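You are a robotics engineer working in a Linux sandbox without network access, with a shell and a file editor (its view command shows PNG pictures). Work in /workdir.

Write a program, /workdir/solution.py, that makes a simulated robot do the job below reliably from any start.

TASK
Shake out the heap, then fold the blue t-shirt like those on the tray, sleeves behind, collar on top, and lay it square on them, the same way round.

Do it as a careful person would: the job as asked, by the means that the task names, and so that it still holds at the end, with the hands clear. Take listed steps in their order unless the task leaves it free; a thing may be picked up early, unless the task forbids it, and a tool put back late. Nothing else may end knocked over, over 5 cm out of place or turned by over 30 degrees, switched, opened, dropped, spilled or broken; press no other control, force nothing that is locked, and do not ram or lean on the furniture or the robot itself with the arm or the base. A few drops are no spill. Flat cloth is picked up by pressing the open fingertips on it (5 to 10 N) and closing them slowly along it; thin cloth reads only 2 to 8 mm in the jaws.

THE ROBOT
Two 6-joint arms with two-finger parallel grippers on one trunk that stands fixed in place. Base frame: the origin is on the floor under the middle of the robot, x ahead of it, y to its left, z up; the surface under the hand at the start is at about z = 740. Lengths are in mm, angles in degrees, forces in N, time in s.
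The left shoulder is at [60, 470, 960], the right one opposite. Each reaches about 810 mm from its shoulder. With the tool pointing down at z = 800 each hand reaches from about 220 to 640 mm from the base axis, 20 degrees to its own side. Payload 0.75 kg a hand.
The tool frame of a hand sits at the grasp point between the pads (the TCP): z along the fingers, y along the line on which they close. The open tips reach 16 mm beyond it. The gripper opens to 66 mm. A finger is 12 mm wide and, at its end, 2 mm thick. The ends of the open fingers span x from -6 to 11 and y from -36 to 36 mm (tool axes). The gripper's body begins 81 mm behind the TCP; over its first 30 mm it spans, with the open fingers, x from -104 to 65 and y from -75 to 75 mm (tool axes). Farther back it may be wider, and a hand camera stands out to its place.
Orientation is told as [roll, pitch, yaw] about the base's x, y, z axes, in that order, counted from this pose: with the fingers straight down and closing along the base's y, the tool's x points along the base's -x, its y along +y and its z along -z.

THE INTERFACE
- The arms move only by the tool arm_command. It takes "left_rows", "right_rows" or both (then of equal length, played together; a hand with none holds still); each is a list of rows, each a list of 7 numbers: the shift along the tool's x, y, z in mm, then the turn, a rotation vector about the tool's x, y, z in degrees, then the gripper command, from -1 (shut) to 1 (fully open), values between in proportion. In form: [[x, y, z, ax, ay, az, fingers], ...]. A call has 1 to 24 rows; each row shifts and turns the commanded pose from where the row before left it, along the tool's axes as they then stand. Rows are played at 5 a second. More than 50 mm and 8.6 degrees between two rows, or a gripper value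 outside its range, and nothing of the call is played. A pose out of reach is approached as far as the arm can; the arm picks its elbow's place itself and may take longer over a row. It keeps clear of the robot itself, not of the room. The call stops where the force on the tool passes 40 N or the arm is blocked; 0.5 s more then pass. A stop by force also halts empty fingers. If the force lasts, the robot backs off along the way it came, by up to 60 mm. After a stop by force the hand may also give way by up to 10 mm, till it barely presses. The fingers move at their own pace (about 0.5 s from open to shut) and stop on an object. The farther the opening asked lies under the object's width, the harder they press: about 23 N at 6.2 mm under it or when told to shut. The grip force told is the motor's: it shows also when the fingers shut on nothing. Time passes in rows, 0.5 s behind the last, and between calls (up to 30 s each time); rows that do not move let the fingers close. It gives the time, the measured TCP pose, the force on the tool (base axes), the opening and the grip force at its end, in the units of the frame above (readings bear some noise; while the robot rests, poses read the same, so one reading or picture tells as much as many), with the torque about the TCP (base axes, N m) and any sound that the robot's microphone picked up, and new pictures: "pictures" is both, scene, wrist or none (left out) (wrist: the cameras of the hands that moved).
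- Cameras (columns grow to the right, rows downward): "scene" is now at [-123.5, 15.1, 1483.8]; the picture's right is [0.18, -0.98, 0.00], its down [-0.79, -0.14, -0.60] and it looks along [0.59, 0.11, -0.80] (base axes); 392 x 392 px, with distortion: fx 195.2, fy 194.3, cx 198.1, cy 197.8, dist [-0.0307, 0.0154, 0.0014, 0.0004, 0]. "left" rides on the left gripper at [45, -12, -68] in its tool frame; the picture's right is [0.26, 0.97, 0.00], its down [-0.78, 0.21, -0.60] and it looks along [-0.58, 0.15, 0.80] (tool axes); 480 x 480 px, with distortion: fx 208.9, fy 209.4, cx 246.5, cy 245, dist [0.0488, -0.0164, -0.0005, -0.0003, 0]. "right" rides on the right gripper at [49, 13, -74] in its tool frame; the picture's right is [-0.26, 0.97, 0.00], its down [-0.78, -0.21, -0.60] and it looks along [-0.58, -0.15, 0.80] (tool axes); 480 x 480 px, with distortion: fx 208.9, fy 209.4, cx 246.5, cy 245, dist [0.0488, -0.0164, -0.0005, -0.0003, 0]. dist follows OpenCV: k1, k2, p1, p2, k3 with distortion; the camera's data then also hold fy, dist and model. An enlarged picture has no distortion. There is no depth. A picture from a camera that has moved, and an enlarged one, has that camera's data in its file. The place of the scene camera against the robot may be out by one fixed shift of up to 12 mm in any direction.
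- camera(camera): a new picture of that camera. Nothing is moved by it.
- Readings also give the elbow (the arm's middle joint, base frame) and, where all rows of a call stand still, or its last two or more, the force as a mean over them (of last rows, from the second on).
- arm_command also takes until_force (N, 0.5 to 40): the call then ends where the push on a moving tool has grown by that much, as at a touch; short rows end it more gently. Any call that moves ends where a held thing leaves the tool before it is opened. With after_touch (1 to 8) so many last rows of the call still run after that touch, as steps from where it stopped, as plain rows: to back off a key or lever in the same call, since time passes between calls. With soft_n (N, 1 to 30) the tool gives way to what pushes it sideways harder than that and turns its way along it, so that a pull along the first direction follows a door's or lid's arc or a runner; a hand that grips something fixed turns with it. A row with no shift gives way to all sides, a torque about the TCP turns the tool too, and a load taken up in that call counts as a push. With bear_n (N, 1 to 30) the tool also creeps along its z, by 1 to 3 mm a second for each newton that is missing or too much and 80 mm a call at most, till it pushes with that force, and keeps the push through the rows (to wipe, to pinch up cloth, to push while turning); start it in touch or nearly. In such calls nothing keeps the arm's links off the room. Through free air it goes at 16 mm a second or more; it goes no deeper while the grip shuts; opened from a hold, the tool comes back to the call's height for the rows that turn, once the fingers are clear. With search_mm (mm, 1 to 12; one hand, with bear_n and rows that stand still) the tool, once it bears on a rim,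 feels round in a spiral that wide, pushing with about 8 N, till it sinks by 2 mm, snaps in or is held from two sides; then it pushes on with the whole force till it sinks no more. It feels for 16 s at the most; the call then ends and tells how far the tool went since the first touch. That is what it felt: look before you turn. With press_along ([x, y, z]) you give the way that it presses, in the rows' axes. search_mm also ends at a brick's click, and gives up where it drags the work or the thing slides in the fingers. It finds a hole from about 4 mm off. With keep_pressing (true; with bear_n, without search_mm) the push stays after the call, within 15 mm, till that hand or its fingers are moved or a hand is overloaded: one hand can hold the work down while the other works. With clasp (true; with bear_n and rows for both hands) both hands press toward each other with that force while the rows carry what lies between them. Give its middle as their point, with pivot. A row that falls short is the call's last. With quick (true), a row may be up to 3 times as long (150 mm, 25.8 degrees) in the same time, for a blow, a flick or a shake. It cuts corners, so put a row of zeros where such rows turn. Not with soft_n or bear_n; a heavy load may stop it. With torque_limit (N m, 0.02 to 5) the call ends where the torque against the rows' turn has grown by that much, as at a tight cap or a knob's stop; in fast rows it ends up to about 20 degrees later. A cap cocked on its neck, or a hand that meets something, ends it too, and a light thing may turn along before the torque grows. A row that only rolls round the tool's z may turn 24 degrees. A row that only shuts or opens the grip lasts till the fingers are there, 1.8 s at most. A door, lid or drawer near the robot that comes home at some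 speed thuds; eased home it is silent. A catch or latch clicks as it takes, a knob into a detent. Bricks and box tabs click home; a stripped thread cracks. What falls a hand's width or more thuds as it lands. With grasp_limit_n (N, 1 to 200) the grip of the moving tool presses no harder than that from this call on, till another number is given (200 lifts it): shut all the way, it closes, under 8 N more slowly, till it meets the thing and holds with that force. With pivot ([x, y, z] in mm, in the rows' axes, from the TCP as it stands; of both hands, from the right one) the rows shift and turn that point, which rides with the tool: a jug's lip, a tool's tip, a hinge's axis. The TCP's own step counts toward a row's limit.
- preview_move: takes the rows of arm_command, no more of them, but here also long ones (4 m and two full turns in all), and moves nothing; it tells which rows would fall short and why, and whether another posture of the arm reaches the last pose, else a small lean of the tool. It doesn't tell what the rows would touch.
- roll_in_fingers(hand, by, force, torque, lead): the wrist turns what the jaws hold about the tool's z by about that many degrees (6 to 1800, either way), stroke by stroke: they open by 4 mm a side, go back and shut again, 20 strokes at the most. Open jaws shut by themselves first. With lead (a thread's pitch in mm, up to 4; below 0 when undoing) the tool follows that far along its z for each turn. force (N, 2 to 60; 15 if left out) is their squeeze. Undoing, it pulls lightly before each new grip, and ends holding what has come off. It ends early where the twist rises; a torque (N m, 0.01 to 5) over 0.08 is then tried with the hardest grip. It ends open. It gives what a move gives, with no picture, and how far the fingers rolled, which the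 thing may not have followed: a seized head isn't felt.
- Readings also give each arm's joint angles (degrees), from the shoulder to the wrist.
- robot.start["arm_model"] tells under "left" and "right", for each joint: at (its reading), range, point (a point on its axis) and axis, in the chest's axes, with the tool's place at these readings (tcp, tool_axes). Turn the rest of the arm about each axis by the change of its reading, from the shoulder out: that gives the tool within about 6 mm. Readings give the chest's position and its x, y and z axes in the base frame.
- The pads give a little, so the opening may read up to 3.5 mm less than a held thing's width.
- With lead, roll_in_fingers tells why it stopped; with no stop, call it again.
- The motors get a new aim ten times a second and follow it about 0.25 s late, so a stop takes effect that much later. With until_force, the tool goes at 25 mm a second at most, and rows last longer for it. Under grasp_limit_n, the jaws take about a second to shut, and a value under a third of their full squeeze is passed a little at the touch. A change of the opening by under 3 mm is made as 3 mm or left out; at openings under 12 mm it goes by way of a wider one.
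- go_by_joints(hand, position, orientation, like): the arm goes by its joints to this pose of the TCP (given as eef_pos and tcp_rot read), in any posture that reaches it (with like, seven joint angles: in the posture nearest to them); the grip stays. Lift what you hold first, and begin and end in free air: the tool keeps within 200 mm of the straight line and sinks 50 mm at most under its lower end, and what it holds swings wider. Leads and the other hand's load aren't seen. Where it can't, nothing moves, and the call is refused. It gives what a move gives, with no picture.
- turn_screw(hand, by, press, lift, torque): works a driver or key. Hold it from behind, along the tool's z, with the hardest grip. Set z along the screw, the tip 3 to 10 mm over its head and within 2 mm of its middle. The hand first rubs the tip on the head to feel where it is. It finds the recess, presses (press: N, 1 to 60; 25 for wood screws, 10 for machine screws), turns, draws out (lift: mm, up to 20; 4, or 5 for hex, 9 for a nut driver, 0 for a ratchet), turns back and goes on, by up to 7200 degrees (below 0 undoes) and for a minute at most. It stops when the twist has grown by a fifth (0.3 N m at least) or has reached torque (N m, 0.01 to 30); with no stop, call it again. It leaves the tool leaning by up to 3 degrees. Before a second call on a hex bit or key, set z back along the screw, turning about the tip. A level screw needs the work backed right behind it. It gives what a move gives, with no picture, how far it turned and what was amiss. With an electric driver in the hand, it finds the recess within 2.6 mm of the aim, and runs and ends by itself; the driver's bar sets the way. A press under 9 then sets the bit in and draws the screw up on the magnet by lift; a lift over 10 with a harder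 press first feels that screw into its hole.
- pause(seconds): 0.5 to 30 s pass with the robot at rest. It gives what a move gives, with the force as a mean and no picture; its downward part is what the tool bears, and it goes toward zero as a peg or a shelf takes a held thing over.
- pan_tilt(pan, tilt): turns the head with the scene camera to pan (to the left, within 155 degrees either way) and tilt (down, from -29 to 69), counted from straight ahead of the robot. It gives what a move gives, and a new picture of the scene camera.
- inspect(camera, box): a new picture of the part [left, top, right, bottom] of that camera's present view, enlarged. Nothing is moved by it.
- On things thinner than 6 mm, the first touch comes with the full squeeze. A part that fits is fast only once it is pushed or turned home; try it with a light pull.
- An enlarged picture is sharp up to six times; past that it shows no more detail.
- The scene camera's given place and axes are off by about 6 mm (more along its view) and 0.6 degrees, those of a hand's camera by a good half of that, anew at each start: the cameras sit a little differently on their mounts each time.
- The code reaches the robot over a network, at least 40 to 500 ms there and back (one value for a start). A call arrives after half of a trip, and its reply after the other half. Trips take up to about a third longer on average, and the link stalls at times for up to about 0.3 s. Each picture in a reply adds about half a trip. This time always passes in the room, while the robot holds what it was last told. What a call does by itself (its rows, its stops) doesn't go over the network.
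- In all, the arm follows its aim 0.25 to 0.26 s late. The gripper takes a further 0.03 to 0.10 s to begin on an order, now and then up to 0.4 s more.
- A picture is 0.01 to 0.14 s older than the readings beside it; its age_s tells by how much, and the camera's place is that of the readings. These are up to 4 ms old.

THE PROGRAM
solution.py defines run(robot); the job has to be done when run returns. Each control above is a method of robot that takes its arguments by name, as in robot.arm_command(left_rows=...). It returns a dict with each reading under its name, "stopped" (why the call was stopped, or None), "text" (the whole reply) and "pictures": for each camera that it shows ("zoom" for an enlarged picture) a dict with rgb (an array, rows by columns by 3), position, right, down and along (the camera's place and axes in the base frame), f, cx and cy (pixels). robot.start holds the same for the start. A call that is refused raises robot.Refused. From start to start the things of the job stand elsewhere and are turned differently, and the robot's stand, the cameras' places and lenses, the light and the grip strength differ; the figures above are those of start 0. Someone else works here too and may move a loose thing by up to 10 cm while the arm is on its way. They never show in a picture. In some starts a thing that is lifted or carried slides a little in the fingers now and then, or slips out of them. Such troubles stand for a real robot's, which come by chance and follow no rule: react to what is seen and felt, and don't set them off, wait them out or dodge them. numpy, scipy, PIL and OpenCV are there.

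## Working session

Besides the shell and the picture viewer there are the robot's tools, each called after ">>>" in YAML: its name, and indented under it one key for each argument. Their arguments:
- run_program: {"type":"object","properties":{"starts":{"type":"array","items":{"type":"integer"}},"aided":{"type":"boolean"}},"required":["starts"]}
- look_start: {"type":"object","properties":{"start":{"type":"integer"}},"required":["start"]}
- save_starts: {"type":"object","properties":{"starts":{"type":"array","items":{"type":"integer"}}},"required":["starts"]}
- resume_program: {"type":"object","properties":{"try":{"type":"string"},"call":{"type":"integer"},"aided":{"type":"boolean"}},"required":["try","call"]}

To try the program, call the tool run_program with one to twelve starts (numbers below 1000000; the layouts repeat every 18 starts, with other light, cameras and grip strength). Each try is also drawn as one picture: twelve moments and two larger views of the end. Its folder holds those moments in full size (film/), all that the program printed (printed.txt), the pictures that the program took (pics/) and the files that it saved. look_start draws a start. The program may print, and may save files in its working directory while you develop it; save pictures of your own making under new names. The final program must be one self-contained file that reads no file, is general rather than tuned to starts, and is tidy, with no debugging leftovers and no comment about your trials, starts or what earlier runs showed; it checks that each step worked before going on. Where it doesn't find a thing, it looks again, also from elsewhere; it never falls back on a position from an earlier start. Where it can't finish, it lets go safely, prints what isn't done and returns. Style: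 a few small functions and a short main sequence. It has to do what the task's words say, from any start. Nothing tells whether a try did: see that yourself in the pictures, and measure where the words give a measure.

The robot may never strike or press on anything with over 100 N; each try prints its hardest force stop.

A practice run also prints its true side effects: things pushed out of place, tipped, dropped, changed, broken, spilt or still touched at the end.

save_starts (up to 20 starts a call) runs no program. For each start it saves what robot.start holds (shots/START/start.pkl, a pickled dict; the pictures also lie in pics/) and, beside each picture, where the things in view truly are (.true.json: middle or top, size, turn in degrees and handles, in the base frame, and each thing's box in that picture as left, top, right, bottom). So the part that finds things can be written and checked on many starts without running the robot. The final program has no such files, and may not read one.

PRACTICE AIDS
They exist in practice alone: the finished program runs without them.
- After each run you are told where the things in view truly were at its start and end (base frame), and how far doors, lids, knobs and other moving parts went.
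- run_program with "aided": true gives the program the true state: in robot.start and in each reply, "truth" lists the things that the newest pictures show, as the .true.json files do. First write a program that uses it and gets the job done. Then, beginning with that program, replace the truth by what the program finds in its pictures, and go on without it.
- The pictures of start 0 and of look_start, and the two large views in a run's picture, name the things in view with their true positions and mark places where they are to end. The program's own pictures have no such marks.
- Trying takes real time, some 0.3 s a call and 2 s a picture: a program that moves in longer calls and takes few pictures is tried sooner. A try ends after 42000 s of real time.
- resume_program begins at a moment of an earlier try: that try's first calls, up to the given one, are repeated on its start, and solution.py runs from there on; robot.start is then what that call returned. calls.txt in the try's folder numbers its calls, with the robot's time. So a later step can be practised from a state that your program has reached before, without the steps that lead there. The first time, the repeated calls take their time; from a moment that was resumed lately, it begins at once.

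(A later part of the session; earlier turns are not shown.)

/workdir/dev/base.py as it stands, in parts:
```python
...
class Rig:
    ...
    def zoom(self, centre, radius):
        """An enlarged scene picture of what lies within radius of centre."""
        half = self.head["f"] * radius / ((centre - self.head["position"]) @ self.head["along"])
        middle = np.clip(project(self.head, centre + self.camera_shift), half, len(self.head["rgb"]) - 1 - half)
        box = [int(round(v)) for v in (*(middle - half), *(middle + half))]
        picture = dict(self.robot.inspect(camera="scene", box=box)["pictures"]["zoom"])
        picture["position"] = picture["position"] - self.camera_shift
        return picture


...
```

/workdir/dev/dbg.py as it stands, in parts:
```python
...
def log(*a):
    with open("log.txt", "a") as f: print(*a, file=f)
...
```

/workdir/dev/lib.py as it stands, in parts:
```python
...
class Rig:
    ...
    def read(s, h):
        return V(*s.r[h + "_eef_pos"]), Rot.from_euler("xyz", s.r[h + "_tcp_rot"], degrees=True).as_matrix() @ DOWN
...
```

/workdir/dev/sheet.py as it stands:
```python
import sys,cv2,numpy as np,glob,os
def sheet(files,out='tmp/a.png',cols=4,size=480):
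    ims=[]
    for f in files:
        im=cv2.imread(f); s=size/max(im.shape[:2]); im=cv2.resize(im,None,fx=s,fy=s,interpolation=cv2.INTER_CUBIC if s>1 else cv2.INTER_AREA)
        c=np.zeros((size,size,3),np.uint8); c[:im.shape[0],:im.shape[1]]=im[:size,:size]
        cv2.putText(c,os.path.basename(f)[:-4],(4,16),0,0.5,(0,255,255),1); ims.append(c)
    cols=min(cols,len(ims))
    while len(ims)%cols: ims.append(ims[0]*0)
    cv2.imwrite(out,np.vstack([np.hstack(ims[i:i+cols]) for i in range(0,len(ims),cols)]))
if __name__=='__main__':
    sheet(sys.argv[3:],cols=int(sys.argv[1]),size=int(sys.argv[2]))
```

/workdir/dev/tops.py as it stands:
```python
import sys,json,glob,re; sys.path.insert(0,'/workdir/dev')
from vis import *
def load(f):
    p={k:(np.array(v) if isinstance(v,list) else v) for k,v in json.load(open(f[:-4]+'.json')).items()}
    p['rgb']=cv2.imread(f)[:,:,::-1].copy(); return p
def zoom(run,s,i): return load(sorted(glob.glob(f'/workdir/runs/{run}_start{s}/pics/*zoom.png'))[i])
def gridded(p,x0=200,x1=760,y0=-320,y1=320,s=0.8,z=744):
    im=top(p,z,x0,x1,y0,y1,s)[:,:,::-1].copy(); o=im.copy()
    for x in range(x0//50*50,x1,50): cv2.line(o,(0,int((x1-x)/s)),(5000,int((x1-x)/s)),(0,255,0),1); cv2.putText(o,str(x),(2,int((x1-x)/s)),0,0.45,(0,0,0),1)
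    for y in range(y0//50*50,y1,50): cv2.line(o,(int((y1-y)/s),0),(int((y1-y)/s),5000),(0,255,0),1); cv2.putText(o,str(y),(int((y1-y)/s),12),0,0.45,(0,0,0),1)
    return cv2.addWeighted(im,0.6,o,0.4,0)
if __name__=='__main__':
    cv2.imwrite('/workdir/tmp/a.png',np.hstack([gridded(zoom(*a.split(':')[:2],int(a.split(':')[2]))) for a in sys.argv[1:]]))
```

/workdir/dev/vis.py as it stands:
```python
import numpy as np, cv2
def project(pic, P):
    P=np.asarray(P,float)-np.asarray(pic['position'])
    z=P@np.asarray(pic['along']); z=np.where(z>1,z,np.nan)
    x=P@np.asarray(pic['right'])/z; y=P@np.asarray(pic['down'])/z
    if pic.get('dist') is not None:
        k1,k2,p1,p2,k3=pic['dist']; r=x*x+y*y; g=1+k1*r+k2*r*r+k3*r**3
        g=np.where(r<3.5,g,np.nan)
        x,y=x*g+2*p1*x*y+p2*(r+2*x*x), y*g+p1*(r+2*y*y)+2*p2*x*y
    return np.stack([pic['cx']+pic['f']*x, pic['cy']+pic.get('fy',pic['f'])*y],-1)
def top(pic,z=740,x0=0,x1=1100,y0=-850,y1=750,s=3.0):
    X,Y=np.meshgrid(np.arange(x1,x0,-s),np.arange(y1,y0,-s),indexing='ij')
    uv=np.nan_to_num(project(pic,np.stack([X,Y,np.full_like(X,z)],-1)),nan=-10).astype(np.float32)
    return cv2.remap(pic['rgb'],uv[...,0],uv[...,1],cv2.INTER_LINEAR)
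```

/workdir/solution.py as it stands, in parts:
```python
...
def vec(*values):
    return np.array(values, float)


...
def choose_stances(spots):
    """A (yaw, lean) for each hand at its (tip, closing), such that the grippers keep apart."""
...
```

View /workdir/tmp/a.png

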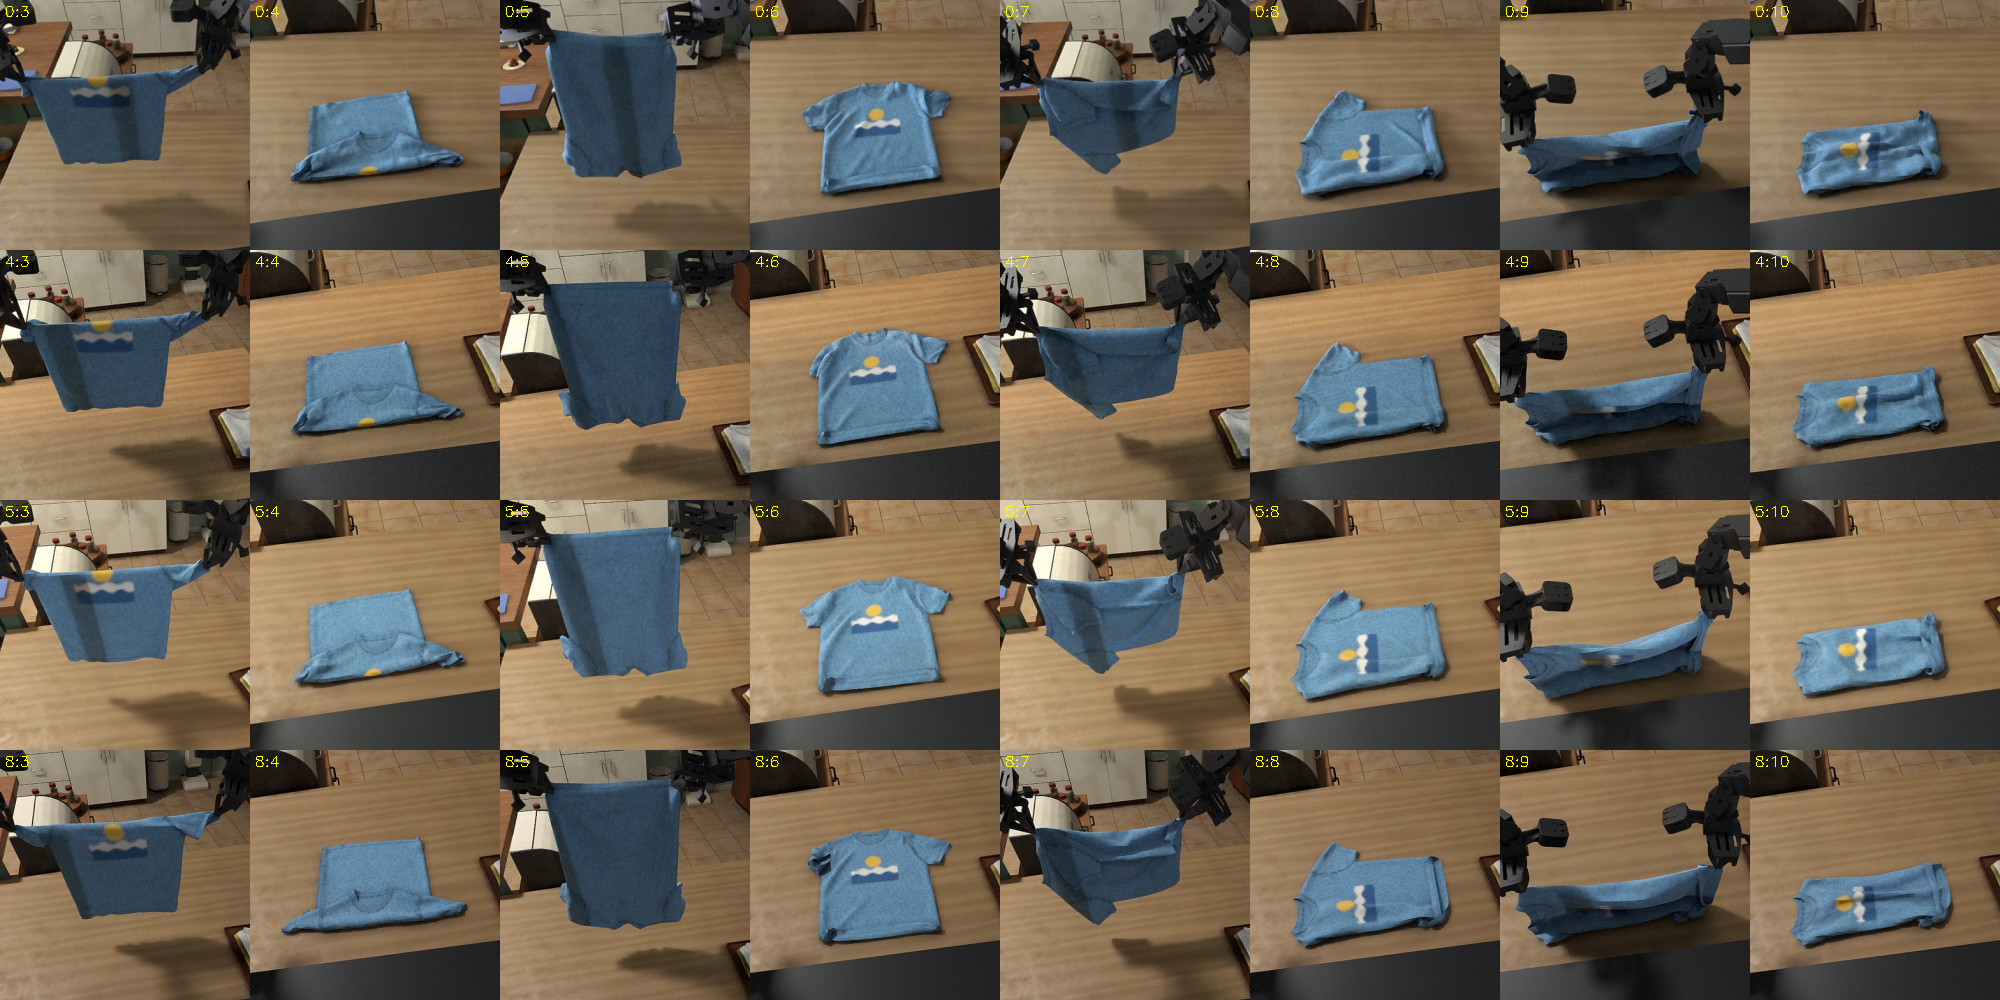

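```bash
cd /workdir && cat > dev/topg.py <<'E'
import sys; sys.path.insert(0,'/workdir/dev')
from tops import *
# topg.py run starts idxs x0 x1 y0 y1 mmpp [z] -> rows = idx, cols = starts
run=sys.argv[1]; x0,x1,y0,y1=map(int,sys.argv[4:8]); s=float(sys.argv[8]); z=float(sys.argv[9]) if len(sys.argv)>9 else 746
rows=[]
for i in sys.argv[3].split(','):
    row=[]
    for st in sys.argv[2].split(','):
        try:
            p=zoom(run,st,int(i)); m=re.search(r"STATE (.*)",open(f'/workdir/runs/{run}_start{st}/log.txt').read())
            if m: p['position']=p['position']-np.array(eval(m.group(1))['shift'])
            im=top(p,z,x0,x1,y0,y1,s)[:,:,::-1].copy(); o=im.copy()
            for x in range(x0//50*50,x1,50):
                cv2.putText(im,str(x),(2,int((x1-x)/s)),0,0.4,(0,0,0),1)
                for y in range(y0//50*50,y1,50):
                    cv2.circle(im,(int((y1-y)/s),int((x1-x)/s)),1,(0,255,0),-1)
                    if y%100==0: cv2.putText(im,str(y),(int((y1-y)/s)-10,12),0,0.4,(0,0,0),1)
        except IndexError: im=np.zeros((len(np.arange(x0,x1,s)),len(np.arange(y0,y1,s)),3),np.uint8)
        im=cv2.resize(im,(int((y1-y0)/s),int((x1-x0)/s)))
        cv2.putText(im,f'{st}:{i}',(40,30),0,0.6,(0,255,255),2); row.append(im)
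    rows.append(row)
if len(rows)==1 and len(rows[0])>4:
    r=rows[0]; n=4
    while len(r)%n: r.append(r[0]*0)
    rows=[r[i:i+n] for i in range(0,len(r),n)]
cv2.imwrite('/workdir/tmp/a.png',np.vstack([np.hstack(r) for r in rows]))
E
python3 dev/topg.py 008 0,5,8 6,8,10 220 720 -280 300 1.0; grep -A22 'STEP by_hem' runs/008_start5/log.txt | cut -c1-220
```

```text
STEP by_hem after call 21
#22 t=34.9 zoom4 own [[572, 217, 747], [592, -99, 745], [325, -196, 744], [319, 219, 761]] neck [428.0, 16.0, 746.0] open 0.65 top 775.0
hem [598.  62.] 185 [0.93, 0.88, 0.0] 99472.0
  .23 t=37.2  l [559.4, 205.0, 872.3] [-0.4, -3.8, -17.8] F[-9.7, 5.1, -0.4] o=46.1 r [582.6, -85.2, 874.3] [-0.2, -23.6, 26.1] F[-11.0, -8.3, 0.2] o=46.1
  .24 t=38.6  l [564.4, 202.2, 758.5] [-0.5, -4.3, -17.8] F[-2.4, 0.4, 4.0] o=46.1 r [583.6, -84.6, 759.5] [-0.4, -24.3, 26.7] F[0.9, -0.5, 3.1] o=46.1
  .25 t=39.8 bear l [566.5, 201.2, 757.6] [-0.6, -4.8, -17.9] F[-9.2, 4.3, 9.8] o=46.1 r [585.3, -83.3, 756.9] [-0.3, -24.4, 26.5] F[-13.9, -11.2, 10.5] o=46.1
  .26 t=46.4 bear l [566.8, 197.4, 758.1] [-0.7, -5.2, -18.3] F[-7.8, 3.7, 8.3] o=2.9 r [587.6, -74.2, 757.6] [0.3, -25.6, 26.7] F[-9.5, -7.1, 9.8] o=2.9
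gap 264.0143292650945
  .27 t=49.9  l [558.3, 155.4, 1242.0] [-10.1, -54.6, -19.7] F[0.3, -0.6, -3.5] o=2.9 r [553.0, -116.4, 1239.6] [24.2, -56.7, 7.0] F[6.6, 6.2, 3.3] o=2.9
  .28 t=52.4  l [552.4, 159.4, 1251.2] [-11.5, -55.9, -18.7] F[-6.4, 2.6, -5.9] o=2.9 r [546.9, -121.3, 1250.8] [25.1, -57.7, 6.2] F[-6.5, -4.3, -5.0] o=2.9
#29 t=52.4 zoom5 own [[560, 153, 1253], [547, -118, 1250], [557, -151, 910], [565, 203, 933]] neck [574.0, 15.0, 839.0] open 0.13 top 1262.0
  .30 t=58.1  l [587.8, 162.5, 1018.2] [-0.4, -48.8, -24.7] F[9.0, -5.7, 0.0] o=2.9 r [581.2, -120.4, 1013.8] [10.2, -53.1, 15.3] F[7.8, 7.4, -1.9] o=2.9
  .31 t=61.1  l [296.7, 157.9, 764.3] [0.5, 0.0, -24.5] F[1.9, -1.3, 2.9] o=2.9 r [292.6, -115.8, 763.8] [-0.5, -0.2, 20.1] F[1.9, 2.1, 5.4] o=2.9
  .32 t=63.0  l [297.6, 157.0, 763.7] [0.2, -0.5, -24.5] F[1.5, -1.5, 0.2] o=30.0 r [289.9, -117.3, 761.4] [-0.5, 0.4, 19.7] F[0.1, 1.9, 2.0] o=30.0
  .33 t=64.4  l [291.7, 165.8, 880.8] [1.6, 1.9, -24.1] F[0.2, -0.2, -4.2] o=30.0 r [288.4, -122.8, 879.8] [-1.8, 1.8, 19.6] F[1.0, 0.3, -3.4] o=30.0
  .34 t=66.0  l [327.6, 484.5, 1010.6] [0.5, 1.5, 0.3] F[0.3, 1.1, -3.9] o=65.9 r [326.5, -485.7, 1006.0] [-0.3, 1.7, -0.9] F[0.0, -1.0, -3.1] o=65.9
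STEP first_side after call 34
#35 t=66.0 zoom6 own [[300, 158, 764], [292, -123, 759], [564, -211, 743], [544, 227, 754]] neck [655.0, 8.0, 742.0] open 0.88 top 774.0
hem [272.  24.] 358 [0.93, 0.69, 0.03] 137348.0
  .36 t=68.5  l [629.0, 121.9, 869.2] [1.2, -33.2, -12.4] F[-9.6, 7.6, 0.7] o=39.9 r [285.9, 103.4, 869.3] [-0.6, -19.6, 27.9] F[-3.7, -12.9, 0.5] o=39.9
  .37 t=69.9  l [636.0, 117.8, 757.8] [0.8, -34.4, -12.2] F[-8.8, 6.7, 8.7] o=39.8 r [287.8, 108.9, 763.8] [-0.7, -19.8, 28.5] F[-4.2, -11.0, 11.6] o=40.0
  .38 t=71.2 bear l [637.2, 116.6, 757.9] [0.7, -34.7, -12.2] F[-8.9, 6.5, 8.8] o=39.8 r [288.2, 109.3, 763.9] [-0.6, -19.9, 28.4] F[-1.0, -2.1, 9.0] o=40.0
  .39 t=82.4 bear l [638.7, 112.3, 758.1] [0.4, -35.1, -12.4] F[-3.8, 2.9, 8.5] o=3.9 r [291.8, 107.8, 763.3] [-0.6, -20.0, 28.2] F[-1.0, -3.2, 9.0] o=5.7
```

View /workdir/tmp/a.png

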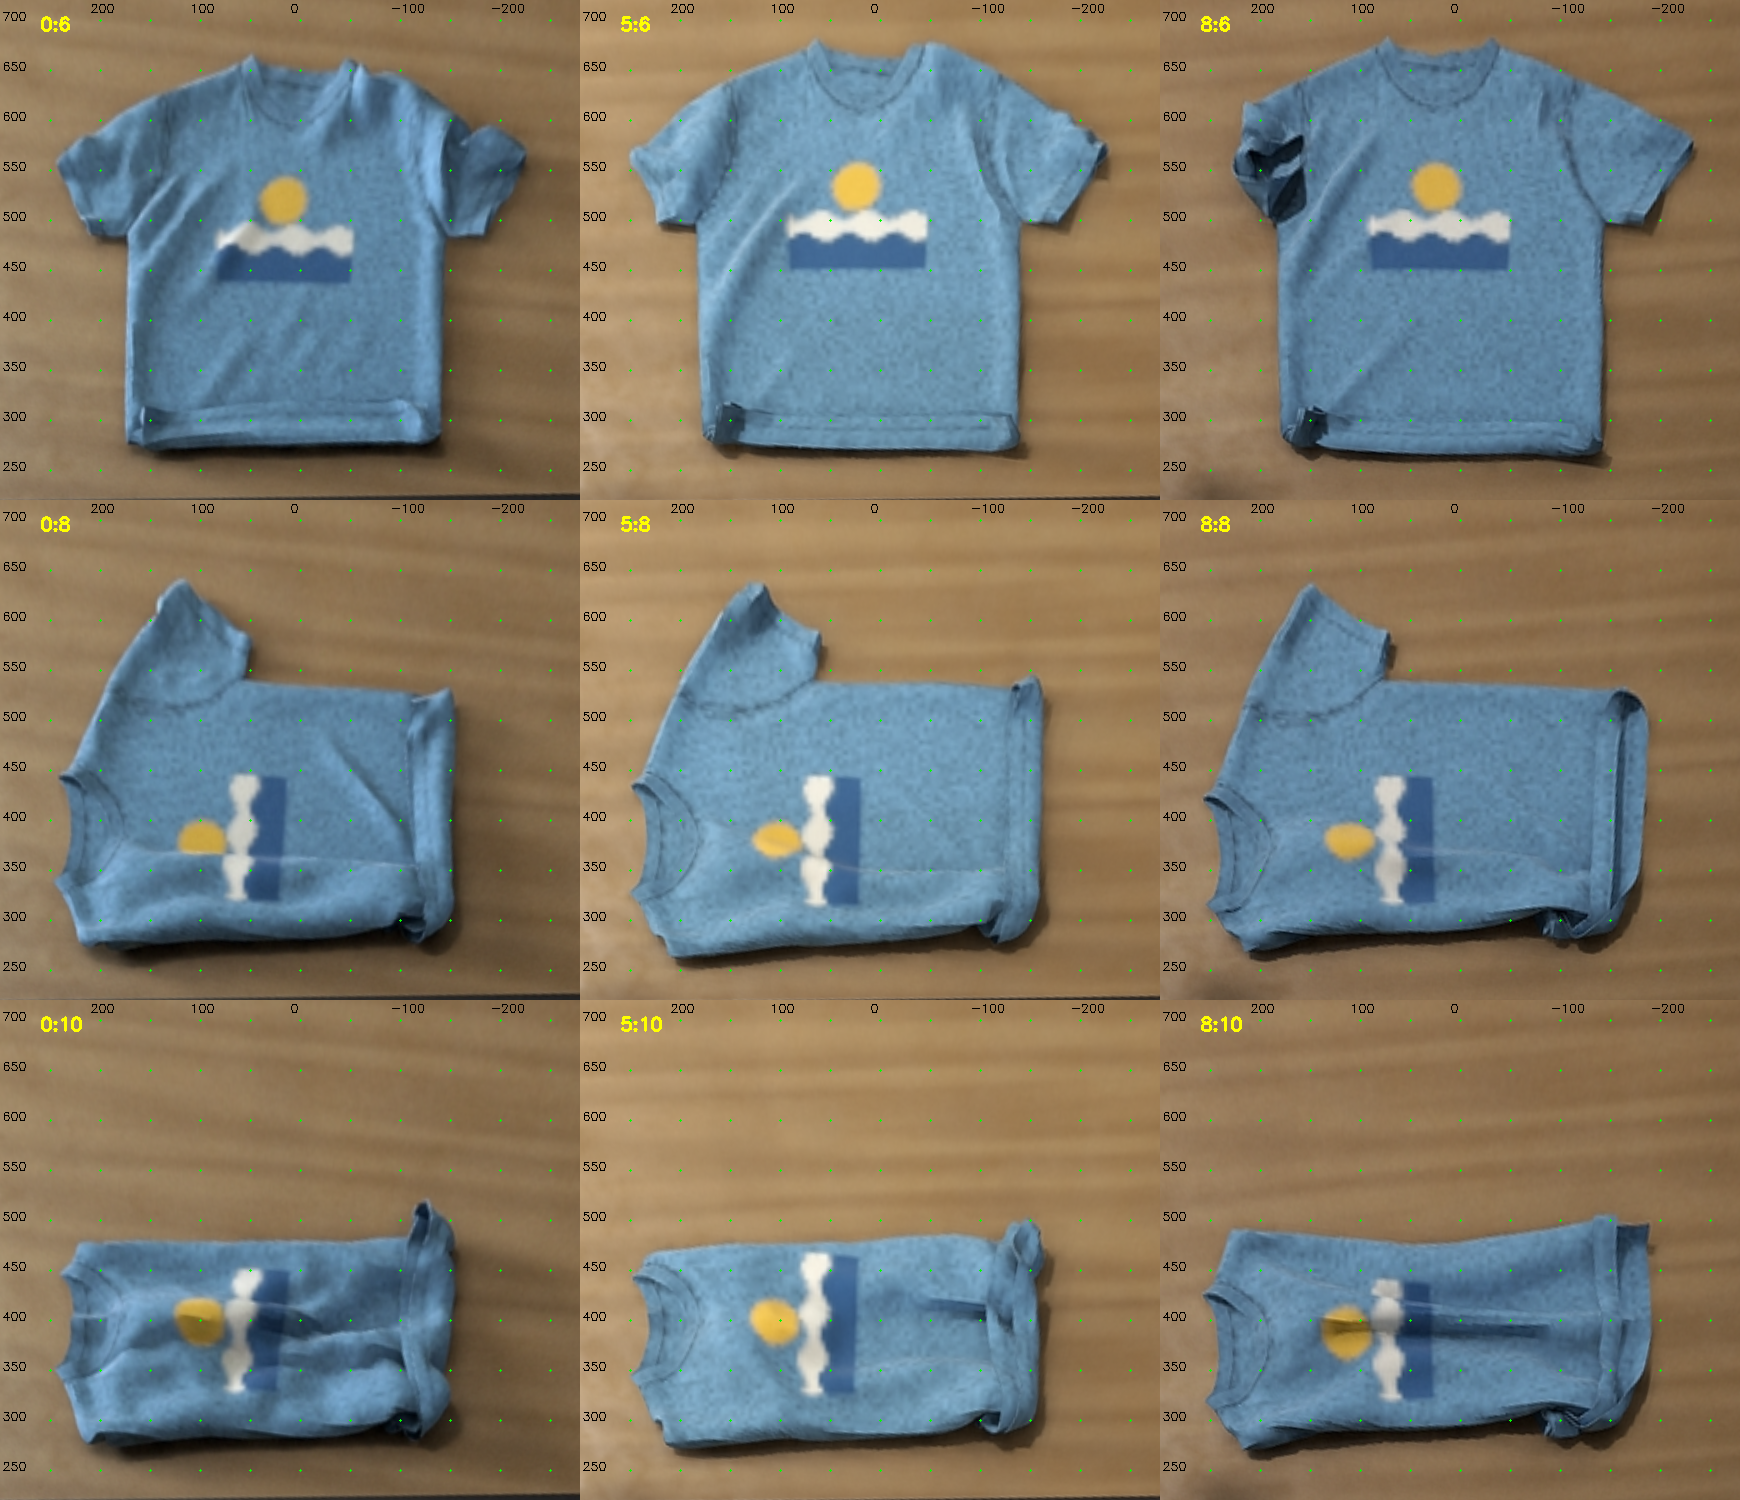

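```bash
cd /workdir && python3 dev/sheet.py 3 520 $(ls runs/008_start4/pics/*zoom.png | tail -1) $(ls runs/008_start5/pics/*zoom.png | tail -1) $(ls runs/008_start8/pics/*zoom.png | tail -1) $(ls runs/008_start5/film/* | tail -3); ls runs/008_start5/film/; tail -9 runs/008_start5/log.txt | cut -c1-220
```

```text
00_0s.png
01_8s.png
02_22s.png
03_31s.png
04_46s.png
05_58s.png
06_70s.png
07_91s.png
08_102s.png
09_112s.png
10_125s.png
11_136s.png
  .60 t=127.2 bear l [302.2, 13.3, 760.1] [0.3, 15.4, -122.6] F[-1.1, 2.5, 8.5] o=55.9 r [450.5, 11.4, 758.4] [0.3, -14.5, 60.7] F[-7.5, -8.9, 9.1] o=56.0
  .61 t=130.1 bear l [309.2, 14.0, 760.7] [1.1, 15.5, -122.0] F[-0.2, 6.1, 8.0] o=4.3 r [444.8, 18.6, 758.7] [0.3, -15.0, 61.6] F[2.7, 6.0, 9.6] o=4.1
gap 138.3460456523005 -175.7967058031712 {'left': np.float64(-122.38871165552172), 'right': np.float64(60.94491885569149)}
  .62 t=134.8  l [467.0, 86.2, 1016.5] [4.9, 11.1, 143.5] F[2.3, -4.9, 1.9] o=3.9 r [469.8, -53.8, 1021.9] [16.9, -31.7, -41.8] F[-7.0, -9.4, -3.9] o=3.8
#63 t=134.8 zoom11 own [[441, 122, 837], [453, -72, 830], [492, -46, 853], [479, 32, 854]] neck [508.0, -10.0, 815.0] open 0.17 top 1024.0
#64 !! None ['left hand out of reach, approached as far as the arm can: row 2 (row 2: joint 6 at its end (1 is at the shoulder); short by 32.0 mm and 6.0 degrees)']
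  .64 t=135.9  l [496.6, 86.8, 1015.2] [3.3, 17.2, 144.8] F[1.2, -3.2, 2.3] o=3.8 r [526.6, -50.0, 1011.4] [30.4, -34.1, -49.2] F[0.2, 1.0, 2.5] o=3.8
SETBACK a move was cut short (out of reach)
real 1162.8838534355164
```

View /workdir/tmp/a.png

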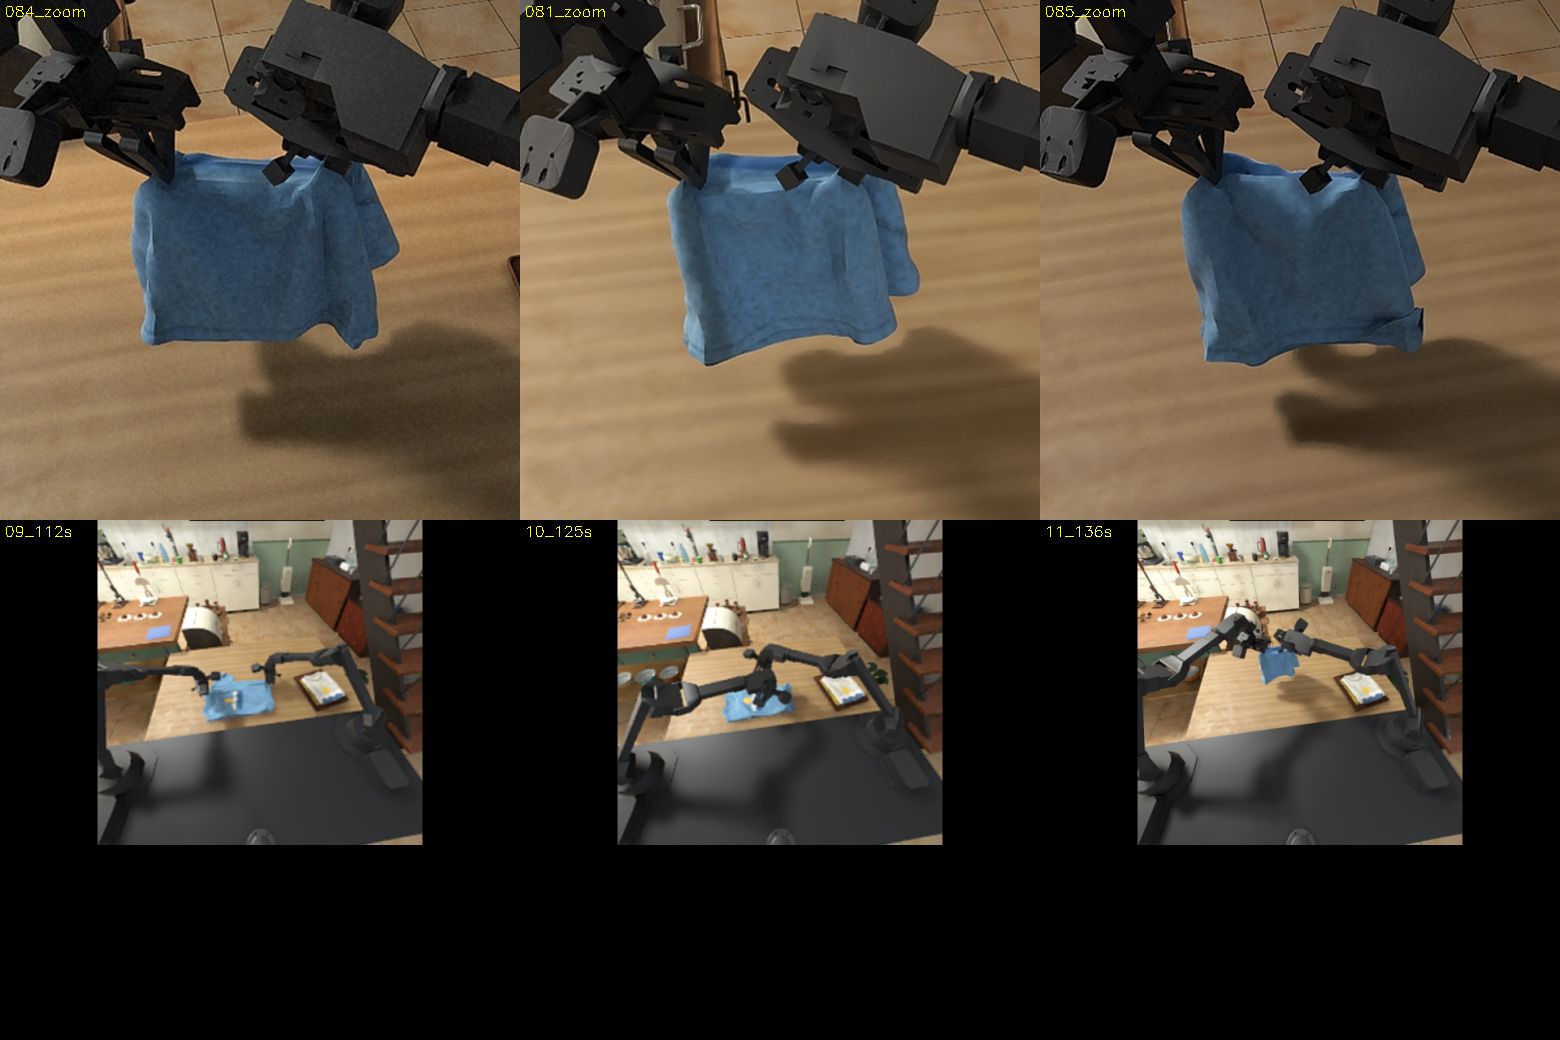

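```bash
cd /workdir && python3 - <<'E'
import json,sys,glob
import numpy as np
L={}
for s in range(18):
    T=json.load(open(f'shots/{s}/pics/000_scene.true.json'))['things']
    L[s]=T[0]['centre'][:2]
    w=[t for t in T if 'white' in t['name']]
    print(s,L[s],[(t['centre'],t['yaw']) for t in w])
open('dev/dbg.py','a').write(f'''LAYOUTS = {list(L.values())}
def layout(rig): return int(np.argmin(np.linalg.norm(np.array(LAYOUTS) - rig.robot.truth["blue t-shirt"]["centre"][:2], axis=1)))
''')
sys.path.insert(0,'.')
from solution import *
for y in (0,40,80,120):
  for x in (305,335):
    print(x,y,choose_stances({'left':(vec(x+150,y,740),90),'right':(vec(x,y,740),90)}), choose_stances({'right':(vec(x+150,y,740),90),'left':(vec(x,y,740),90)}))
E
```

```text
0 [459.0, 52.0] []
1 [443.0, -81.0] []
2 [443.0, -104.0] []
3 [464.0, 125.0] [([441.0, -440.0, 776.0], -65.0)]
4 [392.0, 70.0] [([459.0, -394.0, 776.0], -86.0)]
5 [372.0, 30.0] [([395.0, -456.0, 776.0], -77.0)]
6 [496.0, 59.0] [([500.0, -411.0, 776.0], -78.0)]
7 [368.0, 77.0] []
8 [412.0, 107.0] []
9 [386.0, -59.0] [([351.0, -532.0, 776.0], -71.0)]
10 [455.0, 83.0] [([463.0, -448.0, 776.0], -98.0)]
11 [424.0, -12.0] []
12 [325.0, -31.0] []
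13 [383.0, 5.0] [([401.0, -447.0, 776.0], -107.0)]
14 [406.0, 88.0] [([355.0, -390.0, 776.0], -73.0)]
15 [492.0, 83.0] []
16 [446.0, 97.0] []
17 [518.0, 25.0] []
305 0 {'left': (np.float64(-29.955448940052243), 10), 'right': (np.float64(-37.531976748722286), 25)} {'left': (np.float64(37.531976748722286), 25), 'right': (np.float64(29.955448940052243), 10)}
335 0 {'left': (np.float64(-27.878369499734035), 15), 'right': (np.float64(149.66782490370005), -10)} {'left': (np.float64(-149.66782490370005), -10), 'right': (np.float64(27.878369499734035), 15)}
305 40 {'left': (np.float64(2.57072667650003), 5), 'right': (np.float64(34.34073548303266), 25)} {'left': (np.float64(-120.32691788792218), -20), 'right': (np.float64(32.24186685891621), 20)}
335 40 {'left': (np.float64(-15.335059218609125), 10), 'right': (np.float64(-18.334242483124598), 30)} {'left': (np.float64(-17.399666426309764), 30), 'right': (np.float64(50.19442890773481), 45)}
305 80 {'left': (np.float64(-4.63506366426936), -5), 'right': (np.float64(5.989200936100389), 20)} {'left': (np.float64(42.13724898104178), 25), 'right': (np.float64(54.314779754289766), 35)}
335 80 {'left': (np.float64(-2.540956009895382), 0), 'right': (np.float64(3.43494882292201), 25)} {'left': (np.float64(15.18874313200395), 25), 'right': (np.float64(52.305759533310834), 45)}
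305 120 {'left': (np.float64(-1.5433808279580035), 0), 'right': (np.float64(37.449124518333036), 20)} {'left': (np.float64(34.99202019855866), 25), 'right': (np.float64(56.198026796954004), 40)}Traceback (most recent call last):
  File "<stdin>", line 16, in <module>
  File "/workdir/solution.py", line 108, in choose_stances
    raise Setback("the cloth lies out of reach")
solution.Setback: the cloth lies out of reach
```

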